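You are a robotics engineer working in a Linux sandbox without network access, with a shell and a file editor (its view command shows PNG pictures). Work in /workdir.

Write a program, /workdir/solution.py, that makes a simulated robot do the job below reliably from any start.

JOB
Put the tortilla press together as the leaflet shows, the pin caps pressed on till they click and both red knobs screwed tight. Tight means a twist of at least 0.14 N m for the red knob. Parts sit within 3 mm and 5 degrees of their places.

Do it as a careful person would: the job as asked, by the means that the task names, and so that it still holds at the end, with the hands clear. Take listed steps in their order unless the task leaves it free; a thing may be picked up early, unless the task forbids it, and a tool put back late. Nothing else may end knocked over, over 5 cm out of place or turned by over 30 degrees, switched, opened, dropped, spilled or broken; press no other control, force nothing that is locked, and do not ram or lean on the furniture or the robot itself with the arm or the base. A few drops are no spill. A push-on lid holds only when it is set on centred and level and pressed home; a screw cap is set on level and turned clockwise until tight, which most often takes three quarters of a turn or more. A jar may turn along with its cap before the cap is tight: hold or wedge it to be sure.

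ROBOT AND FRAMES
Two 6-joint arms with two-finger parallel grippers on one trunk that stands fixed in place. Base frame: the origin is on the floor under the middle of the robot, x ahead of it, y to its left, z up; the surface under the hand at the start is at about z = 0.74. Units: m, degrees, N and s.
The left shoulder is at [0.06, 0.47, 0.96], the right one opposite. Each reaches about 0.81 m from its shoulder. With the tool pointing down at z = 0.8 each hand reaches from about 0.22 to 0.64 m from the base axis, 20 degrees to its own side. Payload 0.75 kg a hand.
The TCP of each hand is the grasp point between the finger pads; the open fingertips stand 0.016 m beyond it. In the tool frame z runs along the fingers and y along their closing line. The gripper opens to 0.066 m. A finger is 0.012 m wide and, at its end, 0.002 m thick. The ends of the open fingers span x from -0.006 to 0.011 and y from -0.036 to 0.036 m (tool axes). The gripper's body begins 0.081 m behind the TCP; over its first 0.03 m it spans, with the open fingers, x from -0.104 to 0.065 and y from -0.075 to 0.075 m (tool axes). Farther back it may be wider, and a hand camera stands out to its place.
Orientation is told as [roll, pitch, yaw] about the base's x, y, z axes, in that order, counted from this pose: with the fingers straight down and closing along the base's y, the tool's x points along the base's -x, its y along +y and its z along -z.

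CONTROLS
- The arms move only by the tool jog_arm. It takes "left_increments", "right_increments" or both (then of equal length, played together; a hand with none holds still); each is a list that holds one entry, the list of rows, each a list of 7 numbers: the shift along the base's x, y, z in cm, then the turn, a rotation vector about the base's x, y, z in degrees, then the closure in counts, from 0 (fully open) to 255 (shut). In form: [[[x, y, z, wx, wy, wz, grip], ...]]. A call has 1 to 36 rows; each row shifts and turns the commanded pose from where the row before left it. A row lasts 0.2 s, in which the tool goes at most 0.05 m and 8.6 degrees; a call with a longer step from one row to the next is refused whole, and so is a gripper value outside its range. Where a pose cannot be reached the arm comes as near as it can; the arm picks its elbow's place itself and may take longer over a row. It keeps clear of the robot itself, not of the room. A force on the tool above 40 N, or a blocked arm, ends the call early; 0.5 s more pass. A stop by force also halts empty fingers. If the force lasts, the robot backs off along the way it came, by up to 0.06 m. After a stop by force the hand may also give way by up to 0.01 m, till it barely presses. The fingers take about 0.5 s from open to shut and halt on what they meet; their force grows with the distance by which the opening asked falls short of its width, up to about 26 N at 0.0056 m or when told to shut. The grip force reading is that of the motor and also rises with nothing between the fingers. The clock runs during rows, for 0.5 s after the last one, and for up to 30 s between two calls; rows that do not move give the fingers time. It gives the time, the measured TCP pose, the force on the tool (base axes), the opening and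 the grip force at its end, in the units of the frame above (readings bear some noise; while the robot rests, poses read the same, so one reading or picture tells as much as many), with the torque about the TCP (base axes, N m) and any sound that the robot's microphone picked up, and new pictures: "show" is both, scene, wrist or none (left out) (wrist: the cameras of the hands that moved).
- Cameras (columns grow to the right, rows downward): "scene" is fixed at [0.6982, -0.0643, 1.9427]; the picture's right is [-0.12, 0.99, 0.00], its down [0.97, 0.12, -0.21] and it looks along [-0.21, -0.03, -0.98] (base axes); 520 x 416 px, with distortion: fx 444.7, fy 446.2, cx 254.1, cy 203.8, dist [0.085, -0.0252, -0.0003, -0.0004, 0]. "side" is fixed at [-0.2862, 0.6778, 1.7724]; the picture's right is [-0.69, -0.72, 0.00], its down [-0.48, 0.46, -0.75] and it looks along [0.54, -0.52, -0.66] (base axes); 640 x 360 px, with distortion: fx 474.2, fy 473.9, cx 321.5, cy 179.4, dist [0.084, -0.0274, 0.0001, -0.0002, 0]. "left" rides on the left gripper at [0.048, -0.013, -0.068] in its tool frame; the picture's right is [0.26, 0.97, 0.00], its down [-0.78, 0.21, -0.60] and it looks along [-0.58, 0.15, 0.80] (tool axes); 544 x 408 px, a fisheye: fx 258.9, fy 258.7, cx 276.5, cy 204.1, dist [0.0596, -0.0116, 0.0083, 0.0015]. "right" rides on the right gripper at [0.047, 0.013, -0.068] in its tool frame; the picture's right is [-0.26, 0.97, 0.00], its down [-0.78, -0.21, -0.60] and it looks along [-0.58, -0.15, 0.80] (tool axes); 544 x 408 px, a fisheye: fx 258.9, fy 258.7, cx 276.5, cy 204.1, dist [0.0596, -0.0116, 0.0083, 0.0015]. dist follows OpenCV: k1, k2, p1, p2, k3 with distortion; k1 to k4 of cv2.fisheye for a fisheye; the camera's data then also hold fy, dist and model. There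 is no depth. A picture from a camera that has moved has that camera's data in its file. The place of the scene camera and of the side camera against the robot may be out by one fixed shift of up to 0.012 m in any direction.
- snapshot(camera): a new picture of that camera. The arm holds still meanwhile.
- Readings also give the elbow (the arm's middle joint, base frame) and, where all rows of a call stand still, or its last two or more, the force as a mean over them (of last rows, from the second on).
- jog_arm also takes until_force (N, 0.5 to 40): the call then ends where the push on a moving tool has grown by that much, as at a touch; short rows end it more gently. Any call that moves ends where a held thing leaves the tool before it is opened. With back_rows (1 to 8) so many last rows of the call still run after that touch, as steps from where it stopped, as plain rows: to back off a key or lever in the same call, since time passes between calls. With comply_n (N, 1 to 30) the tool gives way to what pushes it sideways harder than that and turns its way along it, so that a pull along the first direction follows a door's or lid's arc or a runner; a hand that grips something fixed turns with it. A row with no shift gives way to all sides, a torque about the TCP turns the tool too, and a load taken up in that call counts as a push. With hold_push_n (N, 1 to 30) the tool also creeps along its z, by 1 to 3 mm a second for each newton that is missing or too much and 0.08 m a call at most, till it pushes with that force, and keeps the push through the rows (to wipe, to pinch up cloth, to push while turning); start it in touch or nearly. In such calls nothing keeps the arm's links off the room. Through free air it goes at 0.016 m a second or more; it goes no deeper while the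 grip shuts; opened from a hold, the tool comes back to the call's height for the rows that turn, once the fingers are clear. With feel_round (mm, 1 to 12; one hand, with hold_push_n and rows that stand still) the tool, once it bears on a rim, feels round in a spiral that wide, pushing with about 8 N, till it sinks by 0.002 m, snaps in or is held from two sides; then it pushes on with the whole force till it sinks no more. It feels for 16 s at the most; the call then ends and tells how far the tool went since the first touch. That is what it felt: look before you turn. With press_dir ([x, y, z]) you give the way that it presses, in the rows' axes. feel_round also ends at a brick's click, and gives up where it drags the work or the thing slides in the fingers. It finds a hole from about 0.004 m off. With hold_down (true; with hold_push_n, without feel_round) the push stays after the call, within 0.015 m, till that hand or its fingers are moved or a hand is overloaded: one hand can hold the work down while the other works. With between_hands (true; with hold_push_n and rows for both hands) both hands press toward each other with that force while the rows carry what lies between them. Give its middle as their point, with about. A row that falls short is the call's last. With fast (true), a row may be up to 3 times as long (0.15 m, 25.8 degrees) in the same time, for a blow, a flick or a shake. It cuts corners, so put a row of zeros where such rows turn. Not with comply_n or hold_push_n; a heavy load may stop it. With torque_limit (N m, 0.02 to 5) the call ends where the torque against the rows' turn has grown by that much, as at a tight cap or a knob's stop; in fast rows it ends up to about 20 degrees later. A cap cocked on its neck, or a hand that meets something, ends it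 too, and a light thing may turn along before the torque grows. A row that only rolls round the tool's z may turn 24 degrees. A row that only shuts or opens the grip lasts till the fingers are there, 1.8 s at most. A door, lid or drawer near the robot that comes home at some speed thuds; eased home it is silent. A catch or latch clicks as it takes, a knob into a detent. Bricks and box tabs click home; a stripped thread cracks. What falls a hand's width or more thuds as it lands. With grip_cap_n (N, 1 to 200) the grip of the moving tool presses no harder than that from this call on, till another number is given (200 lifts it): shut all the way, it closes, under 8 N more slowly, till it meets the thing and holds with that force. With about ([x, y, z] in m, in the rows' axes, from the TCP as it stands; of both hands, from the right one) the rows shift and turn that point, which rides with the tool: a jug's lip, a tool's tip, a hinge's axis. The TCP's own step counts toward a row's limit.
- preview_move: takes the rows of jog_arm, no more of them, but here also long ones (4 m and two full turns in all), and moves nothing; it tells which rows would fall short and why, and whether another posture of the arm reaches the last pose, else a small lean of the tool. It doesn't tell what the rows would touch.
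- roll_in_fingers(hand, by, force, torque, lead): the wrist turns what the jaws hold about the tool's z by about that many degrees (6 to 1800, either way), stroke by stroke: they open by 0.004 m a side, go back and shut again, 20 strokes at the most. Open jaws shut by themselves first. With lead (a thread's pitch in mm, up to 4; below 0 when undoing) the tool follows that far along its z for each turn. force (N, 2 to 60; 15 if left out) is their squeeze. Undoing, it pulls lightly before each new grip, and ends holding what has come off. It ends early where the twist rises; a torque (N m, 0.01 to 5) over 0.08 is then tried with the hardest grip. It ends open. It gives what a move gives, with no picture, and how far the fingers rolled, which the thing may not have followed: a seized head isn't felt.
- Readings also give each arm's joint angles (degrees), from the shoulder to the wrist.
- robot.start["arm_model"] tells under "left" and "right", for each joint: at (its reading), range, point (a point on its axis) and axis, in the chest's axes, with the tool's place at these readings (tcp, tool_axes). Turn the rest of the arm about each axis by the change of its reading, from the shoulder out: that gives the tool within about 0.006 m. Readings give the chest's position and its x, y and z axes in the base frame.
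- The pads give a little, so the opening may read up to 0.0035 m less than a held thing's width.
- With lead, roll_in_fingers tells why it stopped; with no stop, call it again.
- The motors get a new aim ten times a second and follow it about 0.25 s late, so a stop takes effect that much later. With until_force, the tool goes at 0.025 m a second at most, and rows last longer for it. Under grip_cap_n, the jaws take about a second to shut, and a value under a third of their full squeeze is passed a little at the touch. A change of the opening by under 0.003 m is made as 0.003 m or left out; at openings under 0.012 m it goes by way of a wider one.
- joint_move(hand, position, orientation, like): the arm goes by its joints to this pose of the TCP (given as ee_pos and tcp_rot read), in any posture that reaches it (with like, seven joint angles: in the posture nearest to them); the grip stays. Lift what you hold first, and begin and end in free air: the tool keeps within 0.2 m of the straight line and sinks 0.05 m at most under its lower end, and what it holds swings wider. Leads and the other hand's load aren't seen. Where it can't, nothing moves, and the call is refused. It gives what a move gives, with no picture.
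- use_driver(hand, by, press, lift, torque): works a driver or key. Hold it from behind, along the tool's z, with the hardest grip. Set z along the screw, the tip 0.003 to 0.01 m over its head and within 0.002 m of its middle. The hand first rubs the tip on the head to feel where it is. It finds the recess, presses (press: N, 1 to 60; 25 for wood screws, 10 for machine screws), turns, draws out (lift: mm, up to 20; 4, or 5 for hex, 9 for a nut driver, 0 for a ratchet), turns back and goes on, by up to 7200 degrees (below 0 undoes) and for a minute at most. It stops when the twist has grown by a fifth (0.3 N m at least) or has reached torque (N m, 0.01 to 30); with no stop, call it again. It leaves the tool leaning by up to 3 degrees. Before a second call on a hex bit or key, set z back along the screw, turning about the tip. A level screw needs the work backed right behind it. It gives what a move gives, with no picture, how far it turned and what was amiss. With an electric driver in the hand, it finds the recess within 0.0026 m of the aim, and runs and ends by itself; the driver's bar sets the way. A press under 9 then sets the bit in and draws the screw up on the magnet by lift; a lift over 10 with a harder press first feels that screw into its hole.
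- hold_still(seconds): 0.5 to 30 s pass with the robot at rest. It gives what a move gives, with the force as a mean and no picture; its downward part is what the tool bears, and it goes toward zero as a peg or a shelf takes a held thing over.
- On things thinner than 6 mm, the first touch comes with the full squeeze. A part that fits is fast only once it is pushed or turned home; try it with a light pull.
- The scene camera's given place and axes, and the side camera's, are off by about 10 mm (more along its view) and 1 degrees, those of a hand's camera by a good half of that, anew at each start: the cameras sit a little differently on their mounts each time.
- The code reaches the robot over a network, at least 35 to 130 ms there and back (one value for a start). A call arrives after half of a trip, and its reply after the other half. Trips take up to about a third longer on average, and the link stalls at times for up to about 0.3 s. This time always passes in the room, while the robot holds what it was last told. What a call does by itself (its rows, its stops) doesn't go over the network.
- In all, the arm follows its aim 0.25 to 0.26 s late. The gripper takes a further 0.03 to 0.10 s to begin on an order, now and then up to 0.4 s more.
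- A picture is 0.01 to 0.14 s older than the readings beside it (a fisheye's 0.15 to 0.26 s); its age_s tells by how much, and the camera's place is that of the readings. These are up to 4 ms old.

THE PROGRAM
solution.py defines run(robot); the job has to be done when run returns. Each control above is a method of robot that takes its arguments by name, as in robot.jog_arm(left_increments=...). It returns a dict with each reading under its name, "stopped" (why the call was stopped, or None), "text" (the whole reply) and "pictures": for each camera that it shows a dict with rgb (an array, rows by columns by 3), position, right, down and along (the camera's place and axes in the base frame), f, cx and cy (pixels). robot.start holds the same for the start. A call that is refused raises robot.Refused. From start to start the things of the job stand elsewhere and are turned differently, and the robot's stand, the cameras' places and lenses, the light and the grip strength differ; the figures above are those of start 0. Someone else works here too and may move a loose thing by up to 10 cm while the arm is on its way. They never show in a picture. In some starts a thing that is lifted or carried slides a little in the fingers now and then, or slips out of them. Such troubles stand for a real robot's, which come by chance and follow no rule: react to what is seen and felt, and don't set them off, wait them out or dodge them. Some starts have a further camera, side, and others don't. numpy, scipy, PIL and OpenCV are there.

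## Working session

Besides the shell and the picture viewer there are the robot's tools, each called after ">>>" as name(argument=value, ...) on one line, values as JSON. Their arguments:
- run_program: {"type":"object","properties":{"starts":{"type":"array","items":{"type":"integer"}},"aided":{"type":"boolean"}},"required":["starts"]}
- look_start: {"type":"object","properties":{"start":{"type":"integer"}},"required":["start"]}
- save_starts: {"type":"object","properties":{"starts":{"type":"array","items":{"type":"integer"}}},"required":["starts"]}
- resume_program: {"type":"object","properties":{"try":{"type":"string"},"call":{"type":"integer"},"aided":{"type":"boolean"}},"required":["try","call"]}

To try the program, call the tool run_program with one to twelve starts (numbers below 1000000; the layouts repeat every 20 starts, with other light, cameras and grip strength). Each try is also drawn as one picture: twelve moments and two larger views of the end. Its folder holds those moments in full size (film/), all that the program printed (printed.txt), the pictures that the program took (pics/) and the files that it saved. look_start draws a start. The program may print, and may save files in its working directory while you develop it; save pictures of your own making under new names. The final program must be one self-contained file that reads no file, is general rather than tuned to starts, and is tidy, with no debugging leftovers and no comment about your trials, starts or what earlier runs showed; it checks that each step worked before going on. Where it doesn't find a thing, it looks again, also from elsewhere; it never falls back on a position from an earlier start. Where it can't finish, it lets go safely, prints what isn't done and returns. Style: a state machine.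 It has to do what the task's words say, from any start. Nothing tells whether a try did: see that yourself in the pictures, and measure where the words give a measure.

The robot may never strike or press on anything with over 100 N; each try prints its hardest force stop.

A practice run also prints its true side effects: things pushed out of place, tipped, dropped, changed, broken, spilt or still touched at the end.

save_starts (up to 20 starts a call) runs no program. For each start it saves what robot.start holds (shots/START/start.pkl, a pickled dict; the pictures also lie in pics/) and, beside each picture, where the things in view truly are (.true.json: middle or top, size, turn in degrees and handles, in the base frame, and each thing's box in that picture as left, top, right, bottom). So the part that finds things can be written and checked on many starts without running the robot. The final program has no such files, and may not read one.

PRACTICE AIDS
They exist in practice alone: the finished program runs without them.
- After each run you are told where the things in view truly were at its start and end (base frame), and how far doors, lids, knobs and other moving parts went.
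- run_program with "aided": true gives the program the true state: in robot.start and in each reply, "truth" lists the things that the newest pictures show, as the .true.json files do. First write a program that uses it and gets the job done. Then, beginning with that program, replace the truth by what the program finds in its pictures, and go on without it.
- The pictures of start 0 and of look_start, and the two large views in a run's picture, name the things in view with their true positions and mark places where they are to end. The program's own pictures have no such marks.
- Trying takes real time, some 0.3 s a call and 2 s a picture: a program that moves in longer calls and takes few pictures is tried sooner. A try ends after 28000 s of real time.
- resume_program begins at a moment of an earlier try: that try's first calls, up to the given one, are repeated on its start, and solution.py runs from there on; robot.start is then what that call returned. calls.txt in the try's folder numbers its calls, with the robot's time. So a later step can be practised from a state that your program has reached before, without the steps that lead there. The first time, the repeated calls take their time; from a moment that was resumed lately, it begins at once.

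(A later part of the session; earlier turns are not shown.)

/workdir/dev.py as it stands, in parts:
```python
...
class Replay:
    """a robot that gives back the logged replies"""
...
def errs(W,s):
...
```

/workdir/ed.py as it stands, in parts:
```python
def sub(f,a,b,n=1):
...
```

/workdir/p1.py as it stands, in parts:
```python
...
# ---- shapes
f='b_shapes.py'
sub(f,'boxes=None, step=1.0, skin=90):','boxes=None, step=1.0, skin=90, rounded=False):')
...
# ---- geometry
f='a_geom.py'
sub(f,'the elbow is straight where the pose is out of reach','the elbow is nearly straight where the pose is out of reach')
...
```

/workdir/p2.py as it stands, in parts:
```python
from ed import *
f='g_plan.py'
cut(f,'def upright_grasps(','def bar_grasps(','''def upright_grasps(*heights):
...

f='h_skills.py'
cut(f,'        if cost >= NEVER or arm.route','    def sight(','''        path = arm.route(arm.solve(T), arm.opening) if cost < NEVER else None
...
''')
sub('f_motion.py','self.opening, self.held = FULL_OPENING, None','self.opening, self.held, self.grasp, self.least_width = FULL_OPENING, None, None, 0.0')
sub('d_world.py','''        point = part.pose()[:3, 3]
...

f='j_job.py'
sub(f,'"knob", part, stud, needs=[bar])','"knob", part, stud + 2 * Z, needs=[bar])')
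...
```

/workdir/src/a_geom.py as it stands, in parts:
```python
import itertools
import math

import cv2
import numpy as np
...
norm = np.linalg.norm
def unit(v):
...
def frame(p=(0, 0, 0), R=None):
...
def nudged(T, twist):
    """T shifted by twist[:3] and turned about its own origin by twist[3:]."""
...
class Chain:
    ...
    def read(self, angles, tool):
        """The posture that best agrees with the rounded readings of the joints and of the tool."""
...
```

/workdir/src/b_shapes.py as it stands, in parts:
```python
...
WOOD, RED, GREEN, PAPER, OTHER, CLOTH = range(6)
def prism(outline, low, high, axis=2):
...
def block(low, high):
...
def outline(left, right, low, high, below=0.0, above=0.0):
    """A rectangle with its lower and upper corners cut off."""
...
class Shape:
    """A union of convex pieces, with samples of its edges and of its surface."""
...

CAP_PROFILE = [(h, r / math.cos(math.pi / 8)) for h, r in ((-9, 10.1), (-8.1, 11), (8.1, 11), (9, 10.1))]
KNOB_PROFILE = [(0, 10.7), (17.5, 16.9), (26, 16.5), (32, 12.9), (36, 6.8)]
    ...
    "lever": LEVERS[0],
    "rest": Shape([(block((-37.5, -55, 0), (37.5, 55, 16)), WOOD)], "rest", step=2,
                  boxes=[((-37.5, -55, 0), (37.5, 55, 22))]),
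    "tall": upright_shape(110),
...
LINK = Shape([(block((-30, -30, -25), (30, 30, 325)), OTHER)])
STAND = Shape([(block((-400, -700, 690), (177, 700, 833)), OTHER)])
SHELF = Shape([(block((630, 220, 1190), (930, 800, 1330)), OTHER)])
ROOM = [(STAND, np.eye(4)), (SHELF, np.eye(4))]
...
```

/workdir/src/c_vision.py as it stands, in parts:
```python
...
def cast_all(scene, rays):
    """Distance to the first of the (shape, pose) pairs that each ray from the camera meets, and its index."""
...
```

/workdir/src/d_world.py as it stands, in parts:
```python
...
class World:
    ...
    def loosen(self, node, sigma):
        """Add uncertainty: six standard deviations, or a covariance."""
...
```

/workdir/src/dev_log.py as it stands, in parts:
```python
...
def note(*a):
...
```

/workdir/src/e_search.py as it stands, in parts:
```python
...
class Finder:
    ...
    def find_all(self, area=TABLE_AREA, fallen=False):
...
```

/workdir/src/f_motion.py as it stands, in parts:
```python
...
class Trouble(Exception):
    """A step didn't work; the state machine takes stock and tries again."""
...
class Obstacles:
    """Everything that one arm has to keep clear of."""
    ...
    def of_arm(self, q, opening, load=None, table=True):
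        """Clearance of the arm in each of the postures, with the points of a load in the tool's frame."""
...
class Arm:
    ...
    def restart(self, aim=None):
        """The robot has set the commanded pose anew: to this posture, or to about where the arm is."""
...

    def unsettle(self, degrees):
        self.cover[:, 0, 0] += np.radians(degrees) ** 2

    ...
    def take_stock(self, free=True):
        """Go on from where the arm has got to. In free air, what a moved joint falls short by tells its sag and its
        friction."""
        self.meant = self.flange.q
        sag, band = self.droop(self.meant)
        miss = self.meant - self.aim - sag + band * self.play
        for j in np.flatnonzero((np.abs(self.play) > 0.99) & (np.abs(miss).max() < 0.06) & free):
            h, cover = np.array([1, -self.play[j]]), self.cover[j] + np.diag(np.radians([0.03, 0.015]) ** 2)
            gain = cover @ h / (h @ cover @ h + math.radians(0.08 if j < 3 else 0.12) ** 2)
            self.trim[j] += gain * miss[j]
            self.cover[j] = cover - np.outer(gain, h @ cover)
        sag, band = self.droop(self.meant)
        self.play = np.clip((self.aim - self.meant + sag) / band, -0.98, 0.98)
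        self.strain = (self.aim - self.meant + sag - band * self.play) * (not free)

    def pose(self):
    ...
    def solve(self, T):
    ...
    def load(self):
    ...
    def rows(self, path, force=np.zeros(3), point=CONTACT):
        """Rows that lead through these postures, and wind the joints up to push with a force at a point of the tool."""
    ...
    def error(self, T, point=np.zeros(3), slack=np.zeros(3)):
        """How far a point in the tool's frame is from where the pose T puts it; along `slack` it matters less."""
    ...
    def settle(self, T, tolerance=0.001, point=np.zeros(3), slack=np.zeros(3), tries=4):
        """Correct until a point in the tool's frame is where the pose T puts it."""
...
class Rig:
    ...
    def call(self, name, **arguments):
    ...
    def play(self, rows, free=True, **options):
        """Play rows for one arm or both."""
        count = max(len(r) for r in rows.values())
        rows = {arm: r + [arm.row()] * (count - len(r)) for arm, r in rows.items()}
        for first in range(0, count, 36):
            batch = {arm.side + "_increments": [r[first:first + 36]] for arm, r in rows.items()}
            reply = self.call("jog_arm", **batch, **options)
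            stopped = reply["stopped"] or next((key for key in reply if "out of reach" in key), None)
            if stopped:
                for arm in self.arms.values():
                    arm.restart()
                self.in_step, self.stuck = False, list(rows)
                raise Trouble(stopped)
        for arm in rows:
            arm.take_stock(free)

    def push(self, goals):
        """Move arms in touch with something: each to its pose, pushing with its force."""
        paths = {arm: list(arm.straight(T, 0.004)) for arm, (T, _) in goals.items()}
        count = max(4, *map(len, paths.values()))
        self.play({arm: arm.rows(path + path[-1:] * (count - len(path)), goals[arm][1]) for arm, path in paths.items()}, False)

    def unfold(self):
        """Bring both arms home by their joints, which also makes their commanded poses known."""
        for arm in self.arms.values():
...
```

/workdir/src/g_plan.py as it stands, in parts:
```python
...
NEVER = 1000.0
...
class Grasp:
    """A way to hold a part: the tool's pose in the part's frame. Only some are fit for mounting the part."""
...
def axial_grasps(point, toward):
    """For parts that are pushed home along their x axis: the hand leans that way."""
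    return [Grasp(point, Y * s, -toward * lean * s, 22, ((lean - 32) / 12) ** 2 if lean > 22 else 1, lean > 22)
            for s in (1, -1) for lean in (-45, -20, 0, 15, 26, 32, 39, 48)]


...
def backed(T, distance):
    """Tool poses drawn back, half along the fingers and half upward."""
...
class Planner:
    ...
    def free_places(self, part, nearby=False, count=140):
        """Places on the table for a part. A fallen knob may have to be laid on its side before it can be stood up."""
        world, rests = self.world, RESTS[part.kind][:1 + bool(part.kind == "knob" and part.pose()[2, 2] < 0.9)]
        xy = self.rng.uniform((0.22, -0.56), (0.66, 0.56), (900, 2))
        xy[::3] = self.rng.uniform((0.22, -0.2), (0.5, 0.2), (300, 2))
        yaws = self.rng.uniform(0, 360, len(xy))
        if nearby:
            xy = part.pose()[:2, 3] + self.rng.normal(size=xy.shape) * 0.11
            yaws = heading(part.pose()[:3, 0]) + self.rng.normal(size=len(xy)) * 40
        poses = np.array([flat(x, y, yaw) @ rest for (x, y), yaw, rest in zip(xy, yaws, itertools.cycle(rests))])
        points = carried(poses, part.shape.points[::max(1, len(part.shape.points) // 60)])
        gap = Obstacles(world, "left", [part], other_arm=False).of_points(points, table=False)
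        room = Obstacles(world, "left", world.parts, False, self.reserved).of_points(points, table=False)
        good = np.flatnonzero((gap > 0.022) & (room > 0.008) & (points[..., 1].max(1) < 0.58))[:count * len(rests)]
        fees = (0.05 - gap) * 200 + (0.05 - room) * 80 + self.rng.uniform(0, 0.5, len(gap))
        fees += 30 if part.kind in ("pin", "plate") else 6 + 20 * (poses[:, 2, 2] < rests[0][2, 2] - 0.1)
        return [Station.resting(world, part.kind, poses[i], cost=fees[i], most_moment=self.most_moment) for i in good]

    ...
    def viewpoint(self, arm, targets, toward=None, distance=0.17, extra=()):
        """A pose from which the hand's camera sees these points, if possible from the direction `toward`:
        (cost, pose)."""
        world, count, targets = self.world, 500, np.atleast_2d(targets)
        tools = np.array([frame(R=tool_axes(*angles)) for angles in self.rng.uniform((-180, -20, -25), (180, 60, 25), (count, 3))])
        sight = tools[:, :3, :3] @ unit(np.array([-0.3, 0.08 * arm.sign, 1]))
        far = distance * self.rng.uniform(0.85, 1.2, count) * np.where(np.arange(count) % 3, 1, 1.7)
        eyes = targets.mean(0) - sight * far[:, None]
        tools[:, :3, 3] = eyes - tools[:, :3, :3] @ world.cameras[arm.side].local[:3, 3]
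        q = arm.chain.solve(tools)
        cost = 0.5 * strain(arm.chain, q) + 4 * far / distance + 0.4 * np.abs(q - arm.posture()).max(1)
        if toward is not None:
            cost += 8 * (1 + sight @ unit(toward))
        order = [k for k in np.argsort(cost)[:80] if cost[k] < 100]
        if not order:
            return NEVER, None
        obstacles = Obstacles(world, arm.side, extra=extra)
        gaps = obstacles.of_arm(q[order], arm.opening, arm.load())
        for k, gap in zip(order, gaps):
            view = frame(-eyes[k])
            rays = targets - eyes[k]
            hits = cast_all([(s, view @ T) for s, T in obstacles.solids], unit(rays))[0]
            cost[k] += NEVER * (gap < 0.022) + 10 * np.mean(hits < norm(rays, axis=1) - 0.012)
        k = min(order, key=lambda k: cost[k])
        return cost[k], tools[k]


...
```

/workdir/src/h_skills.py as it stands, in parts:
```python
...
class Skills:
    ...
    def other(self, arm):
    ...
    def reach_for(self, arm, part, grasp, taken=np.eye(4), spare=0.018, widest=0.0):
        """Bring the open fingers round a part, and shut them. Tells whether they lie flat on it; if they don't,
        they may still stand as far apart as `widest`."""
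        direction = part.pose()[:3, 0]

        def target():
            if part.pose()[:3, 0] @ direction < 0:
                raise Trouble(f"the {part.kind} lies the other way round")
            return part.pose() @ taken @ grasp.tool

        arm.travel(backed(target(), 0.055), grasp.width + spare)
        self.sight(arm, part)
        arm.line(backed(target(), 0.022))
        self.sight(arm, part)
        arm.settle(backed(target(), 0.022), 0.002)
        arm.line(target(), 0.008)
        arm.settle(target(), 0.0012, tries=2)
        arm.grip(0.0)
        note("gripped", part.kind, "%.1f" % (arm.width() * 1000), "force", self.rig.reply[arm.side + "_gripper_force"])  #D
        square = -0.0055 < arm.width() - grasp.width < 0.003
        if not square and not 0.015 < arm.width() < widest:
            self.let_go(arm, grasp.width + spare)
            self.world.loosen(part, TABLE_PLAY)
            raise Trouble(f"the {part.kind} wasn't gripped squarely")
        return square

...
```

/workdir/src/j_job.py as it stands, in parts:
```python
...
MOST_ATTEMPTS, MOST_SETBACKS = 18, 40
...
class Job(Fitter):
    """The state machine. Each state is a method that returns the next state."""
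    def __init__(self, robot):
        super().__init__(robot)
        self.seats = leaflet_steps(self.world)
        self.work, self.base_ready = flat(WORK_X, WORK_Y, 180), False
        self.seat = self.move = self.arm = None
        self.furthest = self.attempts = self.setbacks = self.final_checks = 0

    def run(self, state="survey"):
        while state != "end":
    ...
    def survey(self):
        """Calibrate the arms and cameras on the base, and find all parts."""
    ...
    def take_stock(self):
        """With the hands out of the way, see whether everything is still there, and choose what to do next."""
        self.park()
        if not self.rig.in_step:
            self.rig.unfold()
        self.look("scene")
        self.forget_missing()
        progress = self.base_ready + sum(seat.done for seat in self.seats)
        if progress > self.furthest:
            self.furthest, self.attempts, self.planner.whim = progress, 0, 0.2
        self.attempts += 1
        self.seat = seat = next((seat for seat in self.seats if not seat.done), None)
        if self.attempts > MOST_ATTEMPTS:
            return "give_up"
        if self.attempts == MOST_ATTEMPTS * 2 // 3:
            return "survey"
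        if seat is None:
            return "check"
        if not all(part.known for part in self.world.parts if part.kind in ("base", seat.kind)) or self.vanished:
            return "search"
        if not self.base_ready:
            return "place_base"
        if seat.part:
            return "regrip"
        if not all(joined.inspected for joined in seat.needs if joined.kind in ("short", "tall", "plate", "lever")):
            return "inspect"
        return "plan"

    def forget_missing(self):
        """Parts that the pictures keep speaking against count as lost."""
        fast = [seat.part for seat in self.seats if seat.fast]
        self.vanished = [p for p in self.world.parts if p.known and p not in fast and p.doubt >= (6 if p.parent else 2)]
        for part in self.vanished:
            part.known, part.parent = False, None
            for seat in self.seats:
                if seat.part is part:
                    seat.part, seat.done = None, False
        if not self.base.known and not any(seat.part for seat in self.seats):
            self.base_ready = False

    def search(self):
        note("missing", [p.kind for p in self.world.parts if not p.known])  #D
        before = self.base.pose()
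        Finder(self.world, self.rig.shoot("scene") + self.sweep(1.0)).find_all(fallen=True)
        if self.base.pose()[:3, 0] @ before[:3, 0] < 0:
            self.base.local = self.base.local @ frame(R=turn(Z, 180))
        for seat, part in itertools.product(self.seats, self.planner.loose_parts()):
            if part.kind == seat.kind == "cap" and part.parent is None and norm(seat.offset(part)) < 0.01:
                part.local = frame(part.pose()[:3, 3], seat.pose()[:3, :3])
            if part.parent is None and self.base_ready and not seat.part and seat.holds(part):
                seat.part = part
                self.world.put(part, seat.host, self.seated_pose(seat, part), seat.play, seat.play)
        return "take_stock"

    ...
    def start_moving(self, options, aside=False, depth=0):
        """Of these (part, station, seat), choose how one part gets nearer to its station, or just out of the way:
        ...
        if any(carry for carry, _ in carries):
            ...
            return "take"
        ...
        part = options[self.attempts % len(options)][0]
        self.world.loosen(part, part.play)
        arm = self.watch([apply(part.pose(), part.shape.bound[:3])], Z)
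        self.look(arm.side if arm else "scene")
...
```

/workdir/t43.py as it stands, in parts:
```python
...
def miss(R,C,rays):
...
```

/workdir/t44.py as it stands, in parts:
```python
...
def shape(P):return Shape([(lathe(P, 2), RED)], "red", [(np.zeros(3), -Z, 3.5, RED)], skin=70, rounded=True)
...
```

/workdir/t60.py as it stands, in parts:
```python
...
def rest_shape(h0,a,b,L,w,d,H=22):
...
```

```bash
cd /workdir && export OMP_NUM_THREADS=1 && cat > e70.py <<'EOF'
exec(open('ed.py').read())
sub('a_geom.py',"import math\n","import math\nimport re\n")
# 1 out of reach
sub('f_motion.py','''            reply = self.call("jog_arm", **batch, **options)
            stopped = reply["stopped"] or next((key for key in reply if "out of reach" in key), None)
            if stopped:
                for arm in self.arms.values():
                    arm.restart()
                self.in_step, self.stuck = False, list(rows)
                raise Trouble(stopped)
        for arm in rows:
            arm.take_stock(free)
''','''            reply = self.call("jog_arm", **batch, **options)
            shortfall = next((key for key in reply if "out of reach" in key), None)
            if reply["stopped"] or shortfall:
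                self.break_off({arm: r[first:] for arm, r in rows.items()}, shortfall)
        for arm in rows:
            arm.take_stock(free)

    def break_off(self, rows, shortfall):
        """A stop sets the commanded poses anew, while a row that falls short leaves them where they have got to."""
        self.in_step, self.stuck = False, list(rows)
        told = re.search(r"row (\\d+).*short by ([\\d.]+) m", str(self.reply.get(shortfall)))
        for arm in self.arms.values():
            if self.reply["stopped"] or not told:
                arm.restart()
            elif arm in rows:
                arm.take_back(rows[arm][int(told[1]) - 1:], float(told[2]) * (arm.side in shortfall))
        raise Trouble(self.reply["stopped"] or shortfall)
''')
sub('f_motion.py','''    def unsettle(self, degrees):''','''    def take_back(self, rows, shortfall):
        """Of these last rows only the first was played, and it fell short by so many metres."""
        twists, T = np.array(rows)[:, :6] * np.repeat((0.01, math.radians(1)), 3), self.chain.pose(self.aim)
        twists[0] *= min(shortfall / (norm(twists[0, :3]) + 1e-6), 1)
        for twist in twists[::-1]:
            T = nudged(T, -twist)
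        self.aim = self.chain.solve(T)
        self.take_stock(free=False)

    def unsettle(self, degrees):''')
# 2 cap grasps
sub('g_plan.py','''    """For parts that are pushed home along their x axis: the hand leans that way."""
    return [Grasp(point, Y * s, -toward * lean * s, 22, ((lean - 32) / 12) ** 2 if lean > 22 else 1, lean > 22)
            for s in (1, -1) for lean in (-45, -20, 0, 15, 26, 32, 39, 48)]''','''    """For parts that are pushed home along their x axis: the hand leans that way. The cap's hand goes camera first,
    so that the motors of the two grippers don't meet."""
    return [Grasp(point, Y * s, -toward * lean * s, 22, ((lean - 34) / 11) ** 2 if lean > 22 else 1, lean > 22 and max(toward, s) > 0)
            for s in (1, -1) for lean in (-45, -20, 0, 15, 26, 32, 39, 48)]''')
# 3 trims
sub('f_motion.py',"(np.abs(miss).max() < 0.06)","(np.abs(miss).max() < 0.08)")
sub('f_motion.py',"            self.trim[j] += gain * miss[j]\n","            self.trim[j] = np.clip(self.trim[j] + gain * miss[j], -0.044, 0.044)\n")
sub('h_skills.py','''        arm.settle(backed(target(), 0.022), 0.002)
''','''        arm.settle(backed(target(), 0.022), 0.002)
        if arm.error(backed(target(), 0.022)) > 0.007:
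            self.rig.in_step = False
            raise Trouble(f"the {arm.side} hand doesn't get to the {part.kind}")
''')
sub('j_job.py','''        if not self.rig.in_step:
            self.rig.unfold()''','''        if not self.rig.in_step or any(np.abs(arm.trim).max() > 0.035 for arm in self.arms.values()):
            self.rig.unfold()''')
# 4 rest
sub('b_shapes.py','''    "rest": Shape([(block((-37.5, -55, 0), (37.5, 55, 16)), WOOD)], "rest", step=2,
                  boxes=[((-37.5, -55, 0), (37.5, 55, 22))]),''','''    "rest": rest_shape(),''')
sub('b_shapes.py','''CAP_PROFILE =''','''def rest_shape():
    """The stand on which the pins lie, in the notches of its two rails."""
    end = np.array([(28, 4.3), (50, 4.3), (50, 22), (36, 22), (28, 14.7)])
    profiles = end, end * (-1, 1), outline(-28, 28, 4.3, 22, above=7.6)
    pieces = [prism(outline(-37.5, 37.5, -55, 55, 2, 2), 0, 5.3)] + [prism(p, 25 * s, 32 * s, 0) for p in profiles for s in (1, -1)]
    return Shape([(v, WOOD) for v in pieces], "rest", step=2, boxes=[((-37.5, -55, 0), (37.5, 55, 6)), ((-33, -51, 0), (33, 51, 22))])


CAP_PROFILE =''')
sub('j_job.py','''        self.world.loosen(part, part.play)
        arm = self.watch''','''        for other in self.world.parts:
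            if other.known and other.parent is None and self.planner.gap(other, part.pose()[None], part.shape) < 0.03:
                self.world.loosen(other, other.play)
        arm = self.watch''')
# 5, 6
sub('j_job.py','''        if self.attempts == MOST_ATTEMPTS * 2 // 3:
            return "survey"
        if seat is None:
            return "check"
        if not all(part.known for part in self.world.parts if part.kind in ("base", seat.kind)) or self.vanished:
            return "search"''','''        if self.attempts >= MOST_ATTEMPTS * 2 // 3 and self.surveyed_at < self.furthest:
            self.surveyed_at = self.furthest
            return "survey"
        if seat is None:
            return "check"
        if any(part not in self.unfound or part.kind in ("base", seat.kind) for part in self.missing()):
            return "search"''')
sub('j_job.py','''        self.furthest = self.attempts = self.setbacks = self.final_checks = 0
''','''        self.furthest = self.attempts = self.setbacks = self.final_checks = 0
        self.surveyed_at, self.unfound = -1, []
''')
sub('j_job.py','''    def forget_missing(self):''','''    def missing(self):
        return [part for part in self.world.parts if not part.known]

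    def forget_missing(self):''')
sub('j_job.py','''        self.vanished = [p for p in self.world.parts if p.known and p not in fast and p.doubt >= (6 if p.parent else 2)]
        for part in self.vanished:
''','''        for part in [p for p in self.world.parts if p.known and p not in fast and p.doubt >= (6 if p.parent else 2)]:
''')
sub('j_job.py','''.find_all(fallen=True)
        if self.base''','''.find_all(fallen=True)
        self.unfound = self.missing()
        if self.base''')
sub('j_job.py','''note("missing", [p.kind for p in self.world.parts if not p.known])''','''note("missing", [p.kind for p in self.missing()])''')
# 7
sub('g_plan.py',"part.shape.points[::max(1, len(part.shape.points) // 60)])","part.shape.points[::1 if part.kind == \"plate\" else 3])")
# 8
sub('g_plan.py','''        order = [k for k in np.argsort(cost)[:80] if cost[k] < 100]
        if not order:
            return NEVER, None
        obstacles = Obstacles(world, arm.side, extra=extra)
        gaps = obstacles.of_arm(q[order], arm.opening, arm.load())
        for k, gap in zip(order, gaps):
            view = frame(-eyes[k])
            rays = targets - eyes[k]
            hits = cast_all([(s, view @ T) for s, T in obstacles.solids], unit(rays))[0]
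            cost[k] += NEVER * (gap < 0.022) + 10 * np.mean(hits < norm(rays, axis=1) - 0.012)
''','''        obstacles = Obstacles(world, arm.side, extra=extra)
        cost += NEVER * (obstacles.of_arm(q, arm.opening, arm.load()) < 0.022)
        order = np.argsort(cost)[:50]
        for k in order:
            rays = targets - eyes[k]
            hits = cast_all([(s, frame(-eyes[k]) @ T) for s, T in obstacles.solids], unit(rays))[0]
            cost[k] += 10 * np.mean(hits < norm(rays, axis=1) - 0.012)
''')
# 9
sub('b_shapes.py',"STAND = Shape([(block((-400, -700, 690), (177, 700, 833)), OTHER)])","""STAND = Shape([(block((-400, -700, 690), (177, 700, 833)), OTHER)]
              + [(block((-25, y - 85, 830), (145, y + 85, 950)), OTHER) for y in (-470, 470)])""")
EOF
python3 e70.py && python3 build.py && cat t57.py && timeout 200 python3 t57.py | tail -25 | cut -c1-200
```

```text
2981 lines
__name__='x';exec(open('/workdir/solution.py').read())
import pickle,sys,glob
for d in sorted(glob.glob('/workdir/runs/032*/')+glob.glob('/workdir/runs/027*/')):
    m=np.zeros(6)
    for f in sorted(glob.glob(d+'ck/*.pkl'))[::2]:
        J=dev_loads(open(f,'rb').read())[0]
        for a in J.arms.values(): m=np.maximum(m,np.abs(np.degrees(a.trim[:,0])))
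    print(d.split('/')[3],m.round(1))
027_start40 [0.6 0.6 1.5 0.6 0.8 0.9]
027_start44 [1.3 1.6 3.4 0.5 2.5 1.2]
027_start45 [1.1 1.  1.8 0.6 0.8 1.7]
027_start48 [0.6 0.5 0.7 0.8 0.9 1.2]
027_start49 [0.7 1.  1.1 1.3 0.8 1.2]
027_start51 [0.5 0.5 0.7 0.7 0.6 0.9]
027_start52 [0.5 0.9 1.2 0.9 0.7 1.2]
027_start53 [1.3 0.6 0.6 0.6 0.8 1.4]
027_start56 [1.5 1.2 1.6 1.2 1.7 2.1]
027_start59 [0.8 0.7 0.9 0.8 1.  1.7]
032_start60 [0.5 0.6 0.7 0.6 0.6 1. ]
032_start61 [0.7 0.6 0.6 0.5 0.5 0.7]
032_start62 [1.5 1.1 1.1 0.8 1.  1.5]
032_start63 [1.4 1.  2.  0.7 0.7 1.3]
032_start65 [0.8 1.  1.6 0.6 1.3 1.3]
032_start67 [0.8 1.  0.9 0.8 0.8 1.3]
032_start71 [0.5 0.6 1.1 0.7 0.5 0.6]
032_start74 [0.8 0.9 1.  0.9 1.1 1.3]
032_start76 [0.7 0.7 1.2 0.8 1.2 1. ]
032_start78 [1.2 1.9 4.3 0.6 2.5 1.3]
```

```bash
cd /workdir && grep -l "survey\|Finder" *.py | head -20; cat dev.py | head -70; cat t58.py; cat t61.py
```

```text
dry.py
e70.py
solution.py
t12.py
t14.py
t15.py
t38.py
t41.py
t46.py
t49.py
t50.py
"""dev helpers: loads src modules into one namespace"""
import glob,pickle,json,time,sys,os
for f in sorted(glob.glob('/workdir/src/[a-z]_*.py')): exec(compile(open(f).read(),f,'exec'))
exec(compile(open('/workdir/src/dev_log.py').read(),'dev_log.py','exec'))
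from kin import readlog,dec
VERB=[0]
def note(*a):
    if VERB[0]:print(*a)
np.set_printoptions(precision=2,suppress=True,linewidth=200)
LAY=json.load(open('/workdir/layouts.json'))
NAMES={'press base':'base','short upright':'short','tall upright':'tall','pressing plate':'plate','press lever':'lever','hinge pin':'pin','red knob':'knob','pin cap':'cap','pin rest':'rest','leaflet':'leaflet'}
def truepose(t):
    k=NAMES[t['name']];x,y,z=t['centre'];a=t['yaw']
    if k=='plate':return flat(x,y,a)@frame((-0.02,0,0))
    if k=='pin':return flat(x,y,a+90,z)@frame((-0.0435,0,0))
    if k=='cap':return flat(x,y,a+90,z)
    if k in('rest','leaflet'):return flat(x,y,a+90)
    return flat(x,y,a)
def truth(s):return [(NAMES[t['name']],truepose(t)) for t in LAY[str(s%20)]]
def canvas(pic,sc=2,g=0.7):return cv2.resize((255*(pic.raw[:,:,::-1]/255.)**g).astype(np.uint8),None,fx=sc,fy=sc,interpolation=cv2.INTER_CUBIC)
def drawfits(pic,fits,sc=2,im=None):
    im=canvas(pic,sc) if im is None else im
    for p,e in fits.items():
        uv=pic.project(apply(e.pose,e.points))
        for u,g,s in zip(uv,e.good,e.strong):
            c=((0,255,0) if s else (255,255,0)) if g>0.3 else ((0,0,255) if s else (255,0,255))
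            cv2.circle(im,(int((u[0]+.5)*sc),int((u[1]+.5)*sc)),1 if sc>1.5 else 0,c,-1)
        c=uv.mean(0);cv2.putText(im,'%s %.2f s%.1f'%(p.kind,e.quality,e.surprise),(int(c[0]*sc)-30,int(uv[:,1].min()*sc)-4),0,0.4,(255,255,255) if getattr(e,'taken',1) else (0,0,255),1)
    return im
def tile(ims,cols,f='/workdir/v/a.png'):
    h=max(i.shape[0] for i in ims);w=max(i.shape[1] for i in ims);R=np.zeros((h*((len(ims)+cols-1)//cols),w*cols,3),np.uint8)
    for k,i in enumerate(ims):R[k//cols*h:k//cols*h+i.shape[0],k%cols*w:k%cols*w+i.shape[1]]=i
    cv2.imwrite(f,R)
def replay(d):
    L=readlog(d);s=dict(L[0][2]);s['pictures']={c:dec(p) for c,p in s['pictures'].items()};W=World(s);pics=[]
    for n,k,r,note,t in L:
        if 'left_ee_pos' in r:W.set_state(W.read_state(r))
        for c,p in r['pictures'].items():pics.append(W.picture(c,dec(p)))
    return W,pics,L
def loadov(f):
    z,cam,meta=pickle.load(open(f,'rb'));W=dev_loads(zlib.decompress(z));meta=dict(meta,rgb=cv2.imdecode(meta['rgb'],1));return W,W.picture(cam,meta)
def ovfiles(run,ns):
    F=sorted(glob.glob('/workdir/runs/%s/ov/*.pkl'%run));o=[]
    for n in ns:
        n=str(n);c=n.lstrip('0123456789');k=int(n[:len(n)-len(c)])
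        o+=[f for f in F if int(os.path.basename(f)[:4])==k and os.path.basename(f)[5:].startswith(c)]
    return o
def calls(run):
    f=open('/workdir/runs/%s/log.pkl'%run,'rb');L=[]
    while True:
        try:L.append(pickle.load(f))
        except EOFError:return L
class Replay:
    """a robot that gives back the logged replies"""
    class Refused(Exception):pass
    def __init__(s,run):
        s.d='/workdir/runs/%s/pics/'%run;s.L=calls(run);s.k=0;F=sorted(f[:-4] for f in os.listdir(s.d) if f.endswith('.png'))
        s.q={c:[f for f in F if f.endswith('_'+c)] for c in('scene','side','left','right')}
        s.start=dict(s.L[0][2],pictures={c:s.pic(c) for c in s.q if s.q[c] and s.q[c][0].startswith('000')})
    def pic(s,c):
        f=s.d+s.q[c].pop(0);return dict(json.load(open(f+'.json')),rgb=cv2.imread(f+'.png')[:,:,::-1].copy())
    def __getattr__(s,name):
        def f(**k):
            s.k+=1;n,kk,e,x,i=s.L[s.k];assert n==name,(n,name,s.k)
            cams=[kk['camera']] if n=='snapshot' else [c for c in SIDES if c+'_increments' in kk] if kk.get('show') else []
            return dict(e,pictures={c:s.pic(c) for c in cams})
        return f
def errs(W,s):
    o=[];TT=truth(s)
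    for p in W.parts[1:]:
exec(open('/workdir/t24.py').read())
J=ck('032_start71',341);show()
W=J.world;seat=J.seat;print(seat.name)
for pin in W.of_kind('pin'):
    st=seat.station(W);print('seat raw',st.mounting()[0].round(0));st.check([pin]);print('seat chk',st.mounting()[0].round(0))
    o=Station.resting(W,'pin',pin.pose());print('orig raw',o.costs.min(2)[0].round(0));raw=o.costs.copy();o.check([pin]);print('orig chk',o.costs.min(2)[0].round(0))
    for g in (4,5,6,12,13,14):
        v=np.argmin(raw[0,g]);print(g,[who('left',o.q[0,g,v,k:k+1],0.038,skip=[pin]) for k in range(2)])
exec(open('/workdir/t24.py').read())
J=ck('032_start62',319);show();W=J.world;arm=J.arms['right'];seat=J.seat
print(arm.pose(),np.degrees(arm.posture()))
part, base = arm.held, J.base.pose()
poses = [seat.goal(part, out) for out in (seat.depth + 0.01, seat.depth / 2, 0.0)]
tools = [T @ inv(part.local) for T in poses]
room = [(part.shape, T) for T in poses]
room += [solid for T in (*tools, backed(tools[-1], 0.05)) for solid in W.arm_shapes(arm.side, T)]
targets = [apply(poses[0], seat.lead), apply(poses[1], seat.lead), apply(poses[0], seat.lead * 0.6)]
toward = (targets[0] - base[:3, 3]) @ base[:3, 0] * base[:3, 0] + Z * 0.08
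print(targets,toward)
for k in range(6):
    c,T=J.planner.viewpoint(J.arms['left'],targets,toward,extra=room);print(c,T[:3,3])
```

```bash
cd /workdir && export OMP_NUM_THREADS=1 && (timeout 560 python3 dry.py 0 1 2 3 4 5 6 7 8 9 10 11 12 13 14 15 16 17 18 19 | grep -v "put together" | cut -c1-230)
```

```text
0 sim 1722 pics 328 cpu 31 surve (short l*) (DRAG base l) (DRAG base l) (short l) (short r) (tall l) (tall l*) (tall r) (DRAG plate r) (plate r) (pin l) (cap r) (cap r) (DRAG lever l) (lever l) (pin l) (cap r*) (cap r*) (cap r) (k
1 sim 1709 pics 326 cpu 24 surve (DRAG base r) (short r) (short r*) (short r) (tall l) (tall l*) (tall r) (DRAG plate r) (plate r) (pin l) (cap r) (cap r) (lever l*) (lever l) (pin l) (cap r) (cap r) (knob l*) (knob l) (knob r) ch
2 sim 1697 pics 322 cpu 25 surve (knob l*) (knob r*) (DRAG base r) (short r) (short r) (tall l*) (tall l) (tall r) (plate r*) (plate r) (pin l) (cap r) (cap r) (lever l) (pin l) (cap r) (cap r) (knob l) (knob r) check
3 sim 1698 pics 326 cpu 29 surve (short r*) (tall l*) (tall l*) (knob l*) (DRAG base r) (short r) (short r) (tall l) (tall l) (plate r) (pin l) (cap r) (cap r) (DRAG lever l) (lever l) (pin l) (cap r) (cap r) (knob l) (knob r) che
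4 sim 1645 pics 320 cpu 25 surve (knob l*) (knob l*) (DRAG base r) (short r) (short r) (tall l) (tall l*) (tall r) (plate r) (pin l) (cap r) (cap r) (cap r) (DRAG lever l) (lever l) (pin l) (cap r) (knob l) (knob l) check
5 sim 1693 pics 322 cpu 26 surve (DRAG base r) (short r) (short r) (tall r) (tall l*) (tall l) (plate r) (pin l) (cap r) (cap r) (lever l*) (lever l) (pin l) (cap r) (cap r) (knob r*) (knob l) (knob r*) (knob r) check
6 sim 1665 pics 316 cpu 27 surve (DRAG base r) (short r) (short r) (tall l*) (tall l) (tall r*) (tall r) (plate r) (pin l) (cap r*) (cap r*) (cap r) (lever l) (pin l) (cap r) (cap r) (knob l) (knob r) check
7 sim 1685 pics 320 cpu 26 surve (short r*) (tall l*) (DRAG base r) (short r) (short r) (tall l) (tall l*) (tall r) (DRAG plate r) (plate r) (pin l) (cap r) (cap r) (lever l) (pin l) (cap r) (cap r) (knob l) (knob r) check
8 sim 1712 pics 326 cpu 25 surve (short r*) (tall l*) (DRAG base r) (short r) (short r) (tall l) (tall l*) (tall r) (plate r*) (plate r) (pin l) (cap r) (cap r) (cap r) (DRAG lever l) (lever l) (pin l) (cap r) (knob l) (knob r) ch
9 sim 1691 pics 326 cpu 29 surve (short r*) (tall l*) (tall l*) (DRAG base r) (short r) (short r) (tall l) (tall l) (plate r*) (plate r) (pin l) (cap r) (cap r) (cap r) (DRAG lever l) (lever l) (pin l) (cap r) (knob l) (knob r) ch
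10 sim 1763 pics 320 cpu 27 surve (short r*) (tall l*) (DRAG base r) (short r) (short r) (tall l) (tall l*) (tall r) (plate r) (pin l) (cap r) (cap r) (DRAG lever l) (lever l) (pin l) (cap r) (cap r) (knob l) (knob r) check
11 sim 1601 pics 314 cpu 24 surve (tall l*) (DRAG base r) (short r) (short r) (tall l) (tall l*) (tall r) (DRAG plate r) (plate r) (pin l) (cap r) (cap r) (cap r) (lever l) (pin l) (cap r) (knob l) (knob r) check
12 sim 1574 pics 310 cpu 21 surve (DRAG base r) (short r) (short r) (tall l) (tall l*) (tall r) (plate r) (pin l) (cap r) (cap r) (lever l) (pin l) (cap r) (cap r) (knob l) (knob r*) (knob r) check
13 sim 1716 pics 326 cpu 29 surve (knob l*) (tall l*) (DRAG base r) (short r) (short r*) (short r) (tall l) (tall l*) (tall r) (cap r*) (DRAG plate r) (plate r) (pin l) (cap r) (cap r) (lever l) (pin l) (cap r) (knob l) (knob r) c
14 sim 1647 pics 312 cpu 24 surve (DRAG base r) (short r) (short r) (tall l) (tall l*) (tall r) (DRAG plate r) (plate r) (pin l) (cap r) (cap r) (DRAG lever l) (lever l) (pin l) (cap r) (cap r) (knob l) (knob r) check
15 sim 1620 pics 308 cpu 21 surve (DRAG base r) (short r) (short r) (tall l) (tall l*) (tall r) (DRAG plate r) (plate r) (pin l) (cap r) (cap r) (cap r) (lever l) (pin l) (cap r) (knob l) (knob r) check
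16 sim 1598 pics 310 cpu 24 surve (tall l*) (tall r*) (DRAG base r) (short r) (short r) (tall l) (tall r) (plate r) (pin l) (cap r) (cap r) (lever l) (pin l) (cap r) (cap r) (knob l) (knob r) check
17 sim 1673 pics 324 cpu 25 surve (tall l*) (short r*) (DRAG base r) (short r) (short r) (tall l) (tall l*) (tall r) (DRAG plate r) (plate r) (pin l) (cap r) (cap r) (DRAG lever l) (lever l) (pin l) (cap r) (cap r) (knob l) (knob 
18 sim 1686 pics 316 cpu 24 surve (knob l*) (tall l*) (DRAG base r) (short r) (short r) (tall l) (tall l*) (tall r) (plate r) (pin l) (cap r) (cap r) (cap r) (lever l) (pin l) (cap r) (knob l) (knob l) check
19 sim 1519 pics 304 cpu 20 surve (DRAG base l) (short r) (short l) (tall l) (tall l*) (tall r) (plate r) (pin l) (cap r) (cap r) (cap r) (lever l) (pin l) (cap r) (knob l) (knob r) check
```

```bash
cd /workdir && export OMP_NUM_THREADS=1 && sed -n 70,100p dev.py; cat t15.py
```

```text
    for p in W.parts[1:]:
        if not p.known:o.append(p.kind+' MISSING');continue
        T=min([T for k,T in TT if k==p.kind],key=lambda T:norm(T[:3,3]-p.pose()[:3,3]));t=twist_to(T,p.pose())
        a=wrap(heading(p.pose()[:3,0])-heading(T[:3,0]),{'base':180,'tall':180,'short':180,'knob':1,'rest':180}.get(p.kind,360))
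        o.append('%s %.0f,%.0f,%.0f'%(p.kind,t[0]*1e3,t[1]*1e3,a))
    return '|'.join(o)
exec(open('/workdir/dev.py').read())
def note(*a):
    if a[0]=='candidate' and a[1] in('cap','knob'):print(*a)
keep=[]
fa=Finder.find_all
def f(self,*a,**k):
    keep.append(self);fa(self,*a,**k)
Finder.find_all=f
ims=[]
for run in sys.argv[1:]:
    R=Replay(run);j=Job(R);W=j.world;j.survey();F=keep[-1]
    T=[T for k,T in truth(int(run.split('start')[1])) if k=='cap'][0]
    for v in F.views:
        uv=v.picture.project(apply(inv(v.eye),T[:3,3]))
        if v.picture.shows(uv) and v.picture.camera!='left':
            c=lambda im:cv2.resize(cv2.getRectSubPix(np.float32(im),(60,60),tuple(map(float,uv))),None,fx=2.5,fy=2.5,interpolation=0)
            g=lambda m:np.dstack([c(m)]*3)*255
            ims.append(np.vstack([c(v.picture.rgb[:,:,::-1]),g(v.picture.maps[GREEN]),g((v.votes(GREEN)+1)/2)]).clip(0,255).astype(np.uint8))
tile(ims,9)
```

```bash
cd /workdir && export OMP_NUM_THREADS=1 && cat > t62.py <<'EOF'
exec(open('/workdir/dev.py').read())
for run in sys.argv[1:]:
    R=Replay(run);j=Job(R);W=j.world;j.survey();s=int(run.split('start')[1])
    e=errs(W,s).split('|');print(run,[x for x in e if x[:3] in('res','pin') or 'MISS' in x or max(abs(float(v)) for v in x.split()[1].split(','))>12],flush=True)
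EOF
timeout 570 python3 t62.py 032_start60 032_start71 032_start62 032_start63 032_start65 032_start67 032_start74 027_start49 027_start52 027_start56
```

```text
032_start60 ['rest -0,-4,0', 'pin -0,-3,0', 'pin 0,-3,0', 'cap -3,-2,-176']
032_start71 ['rest 7,3,0', 'pin 7,2,0', 'pin 7,2,0', 'cap 10,1,-178']
032_start62 ['rest 9,-5,-1', 'pin 9,-4,-1', 'pin 8,-4,-1', 'cap 0,-3,179']
032_start63 ['rest -3,4,1', 'pin -3,4,1', 'pin -3,4,1']
032_start65 ['rest 6,-2,-1', 'pin 7,-1,-0', 'pin 7,-2,-0', 'cap -1,-1,-180']
032_start67 ['rest 2,6,1', 'pin 3,6,1', 'pin 3,6,1', 'cap 10,2,-177', 'cap 9,4,-176']
032_start74 ['rest 2,-2,-1', 'pin 3,-1,-1', 'pin 2,-2,-1']
027_start49 ['rest 6,-3,-1', 'pin 7,-2,-1', 'pin 6,-2,-1']
027_start52 ['rest 3,2,1', 'pin 4,1,1', 'pin 3,1,1', 'cap 5,1,39']
027_start56 ['rest -3,-2,0', 'pin -3,-2,0', 'pin -3,-1,-0', 'cap -5,-3,-178']
```

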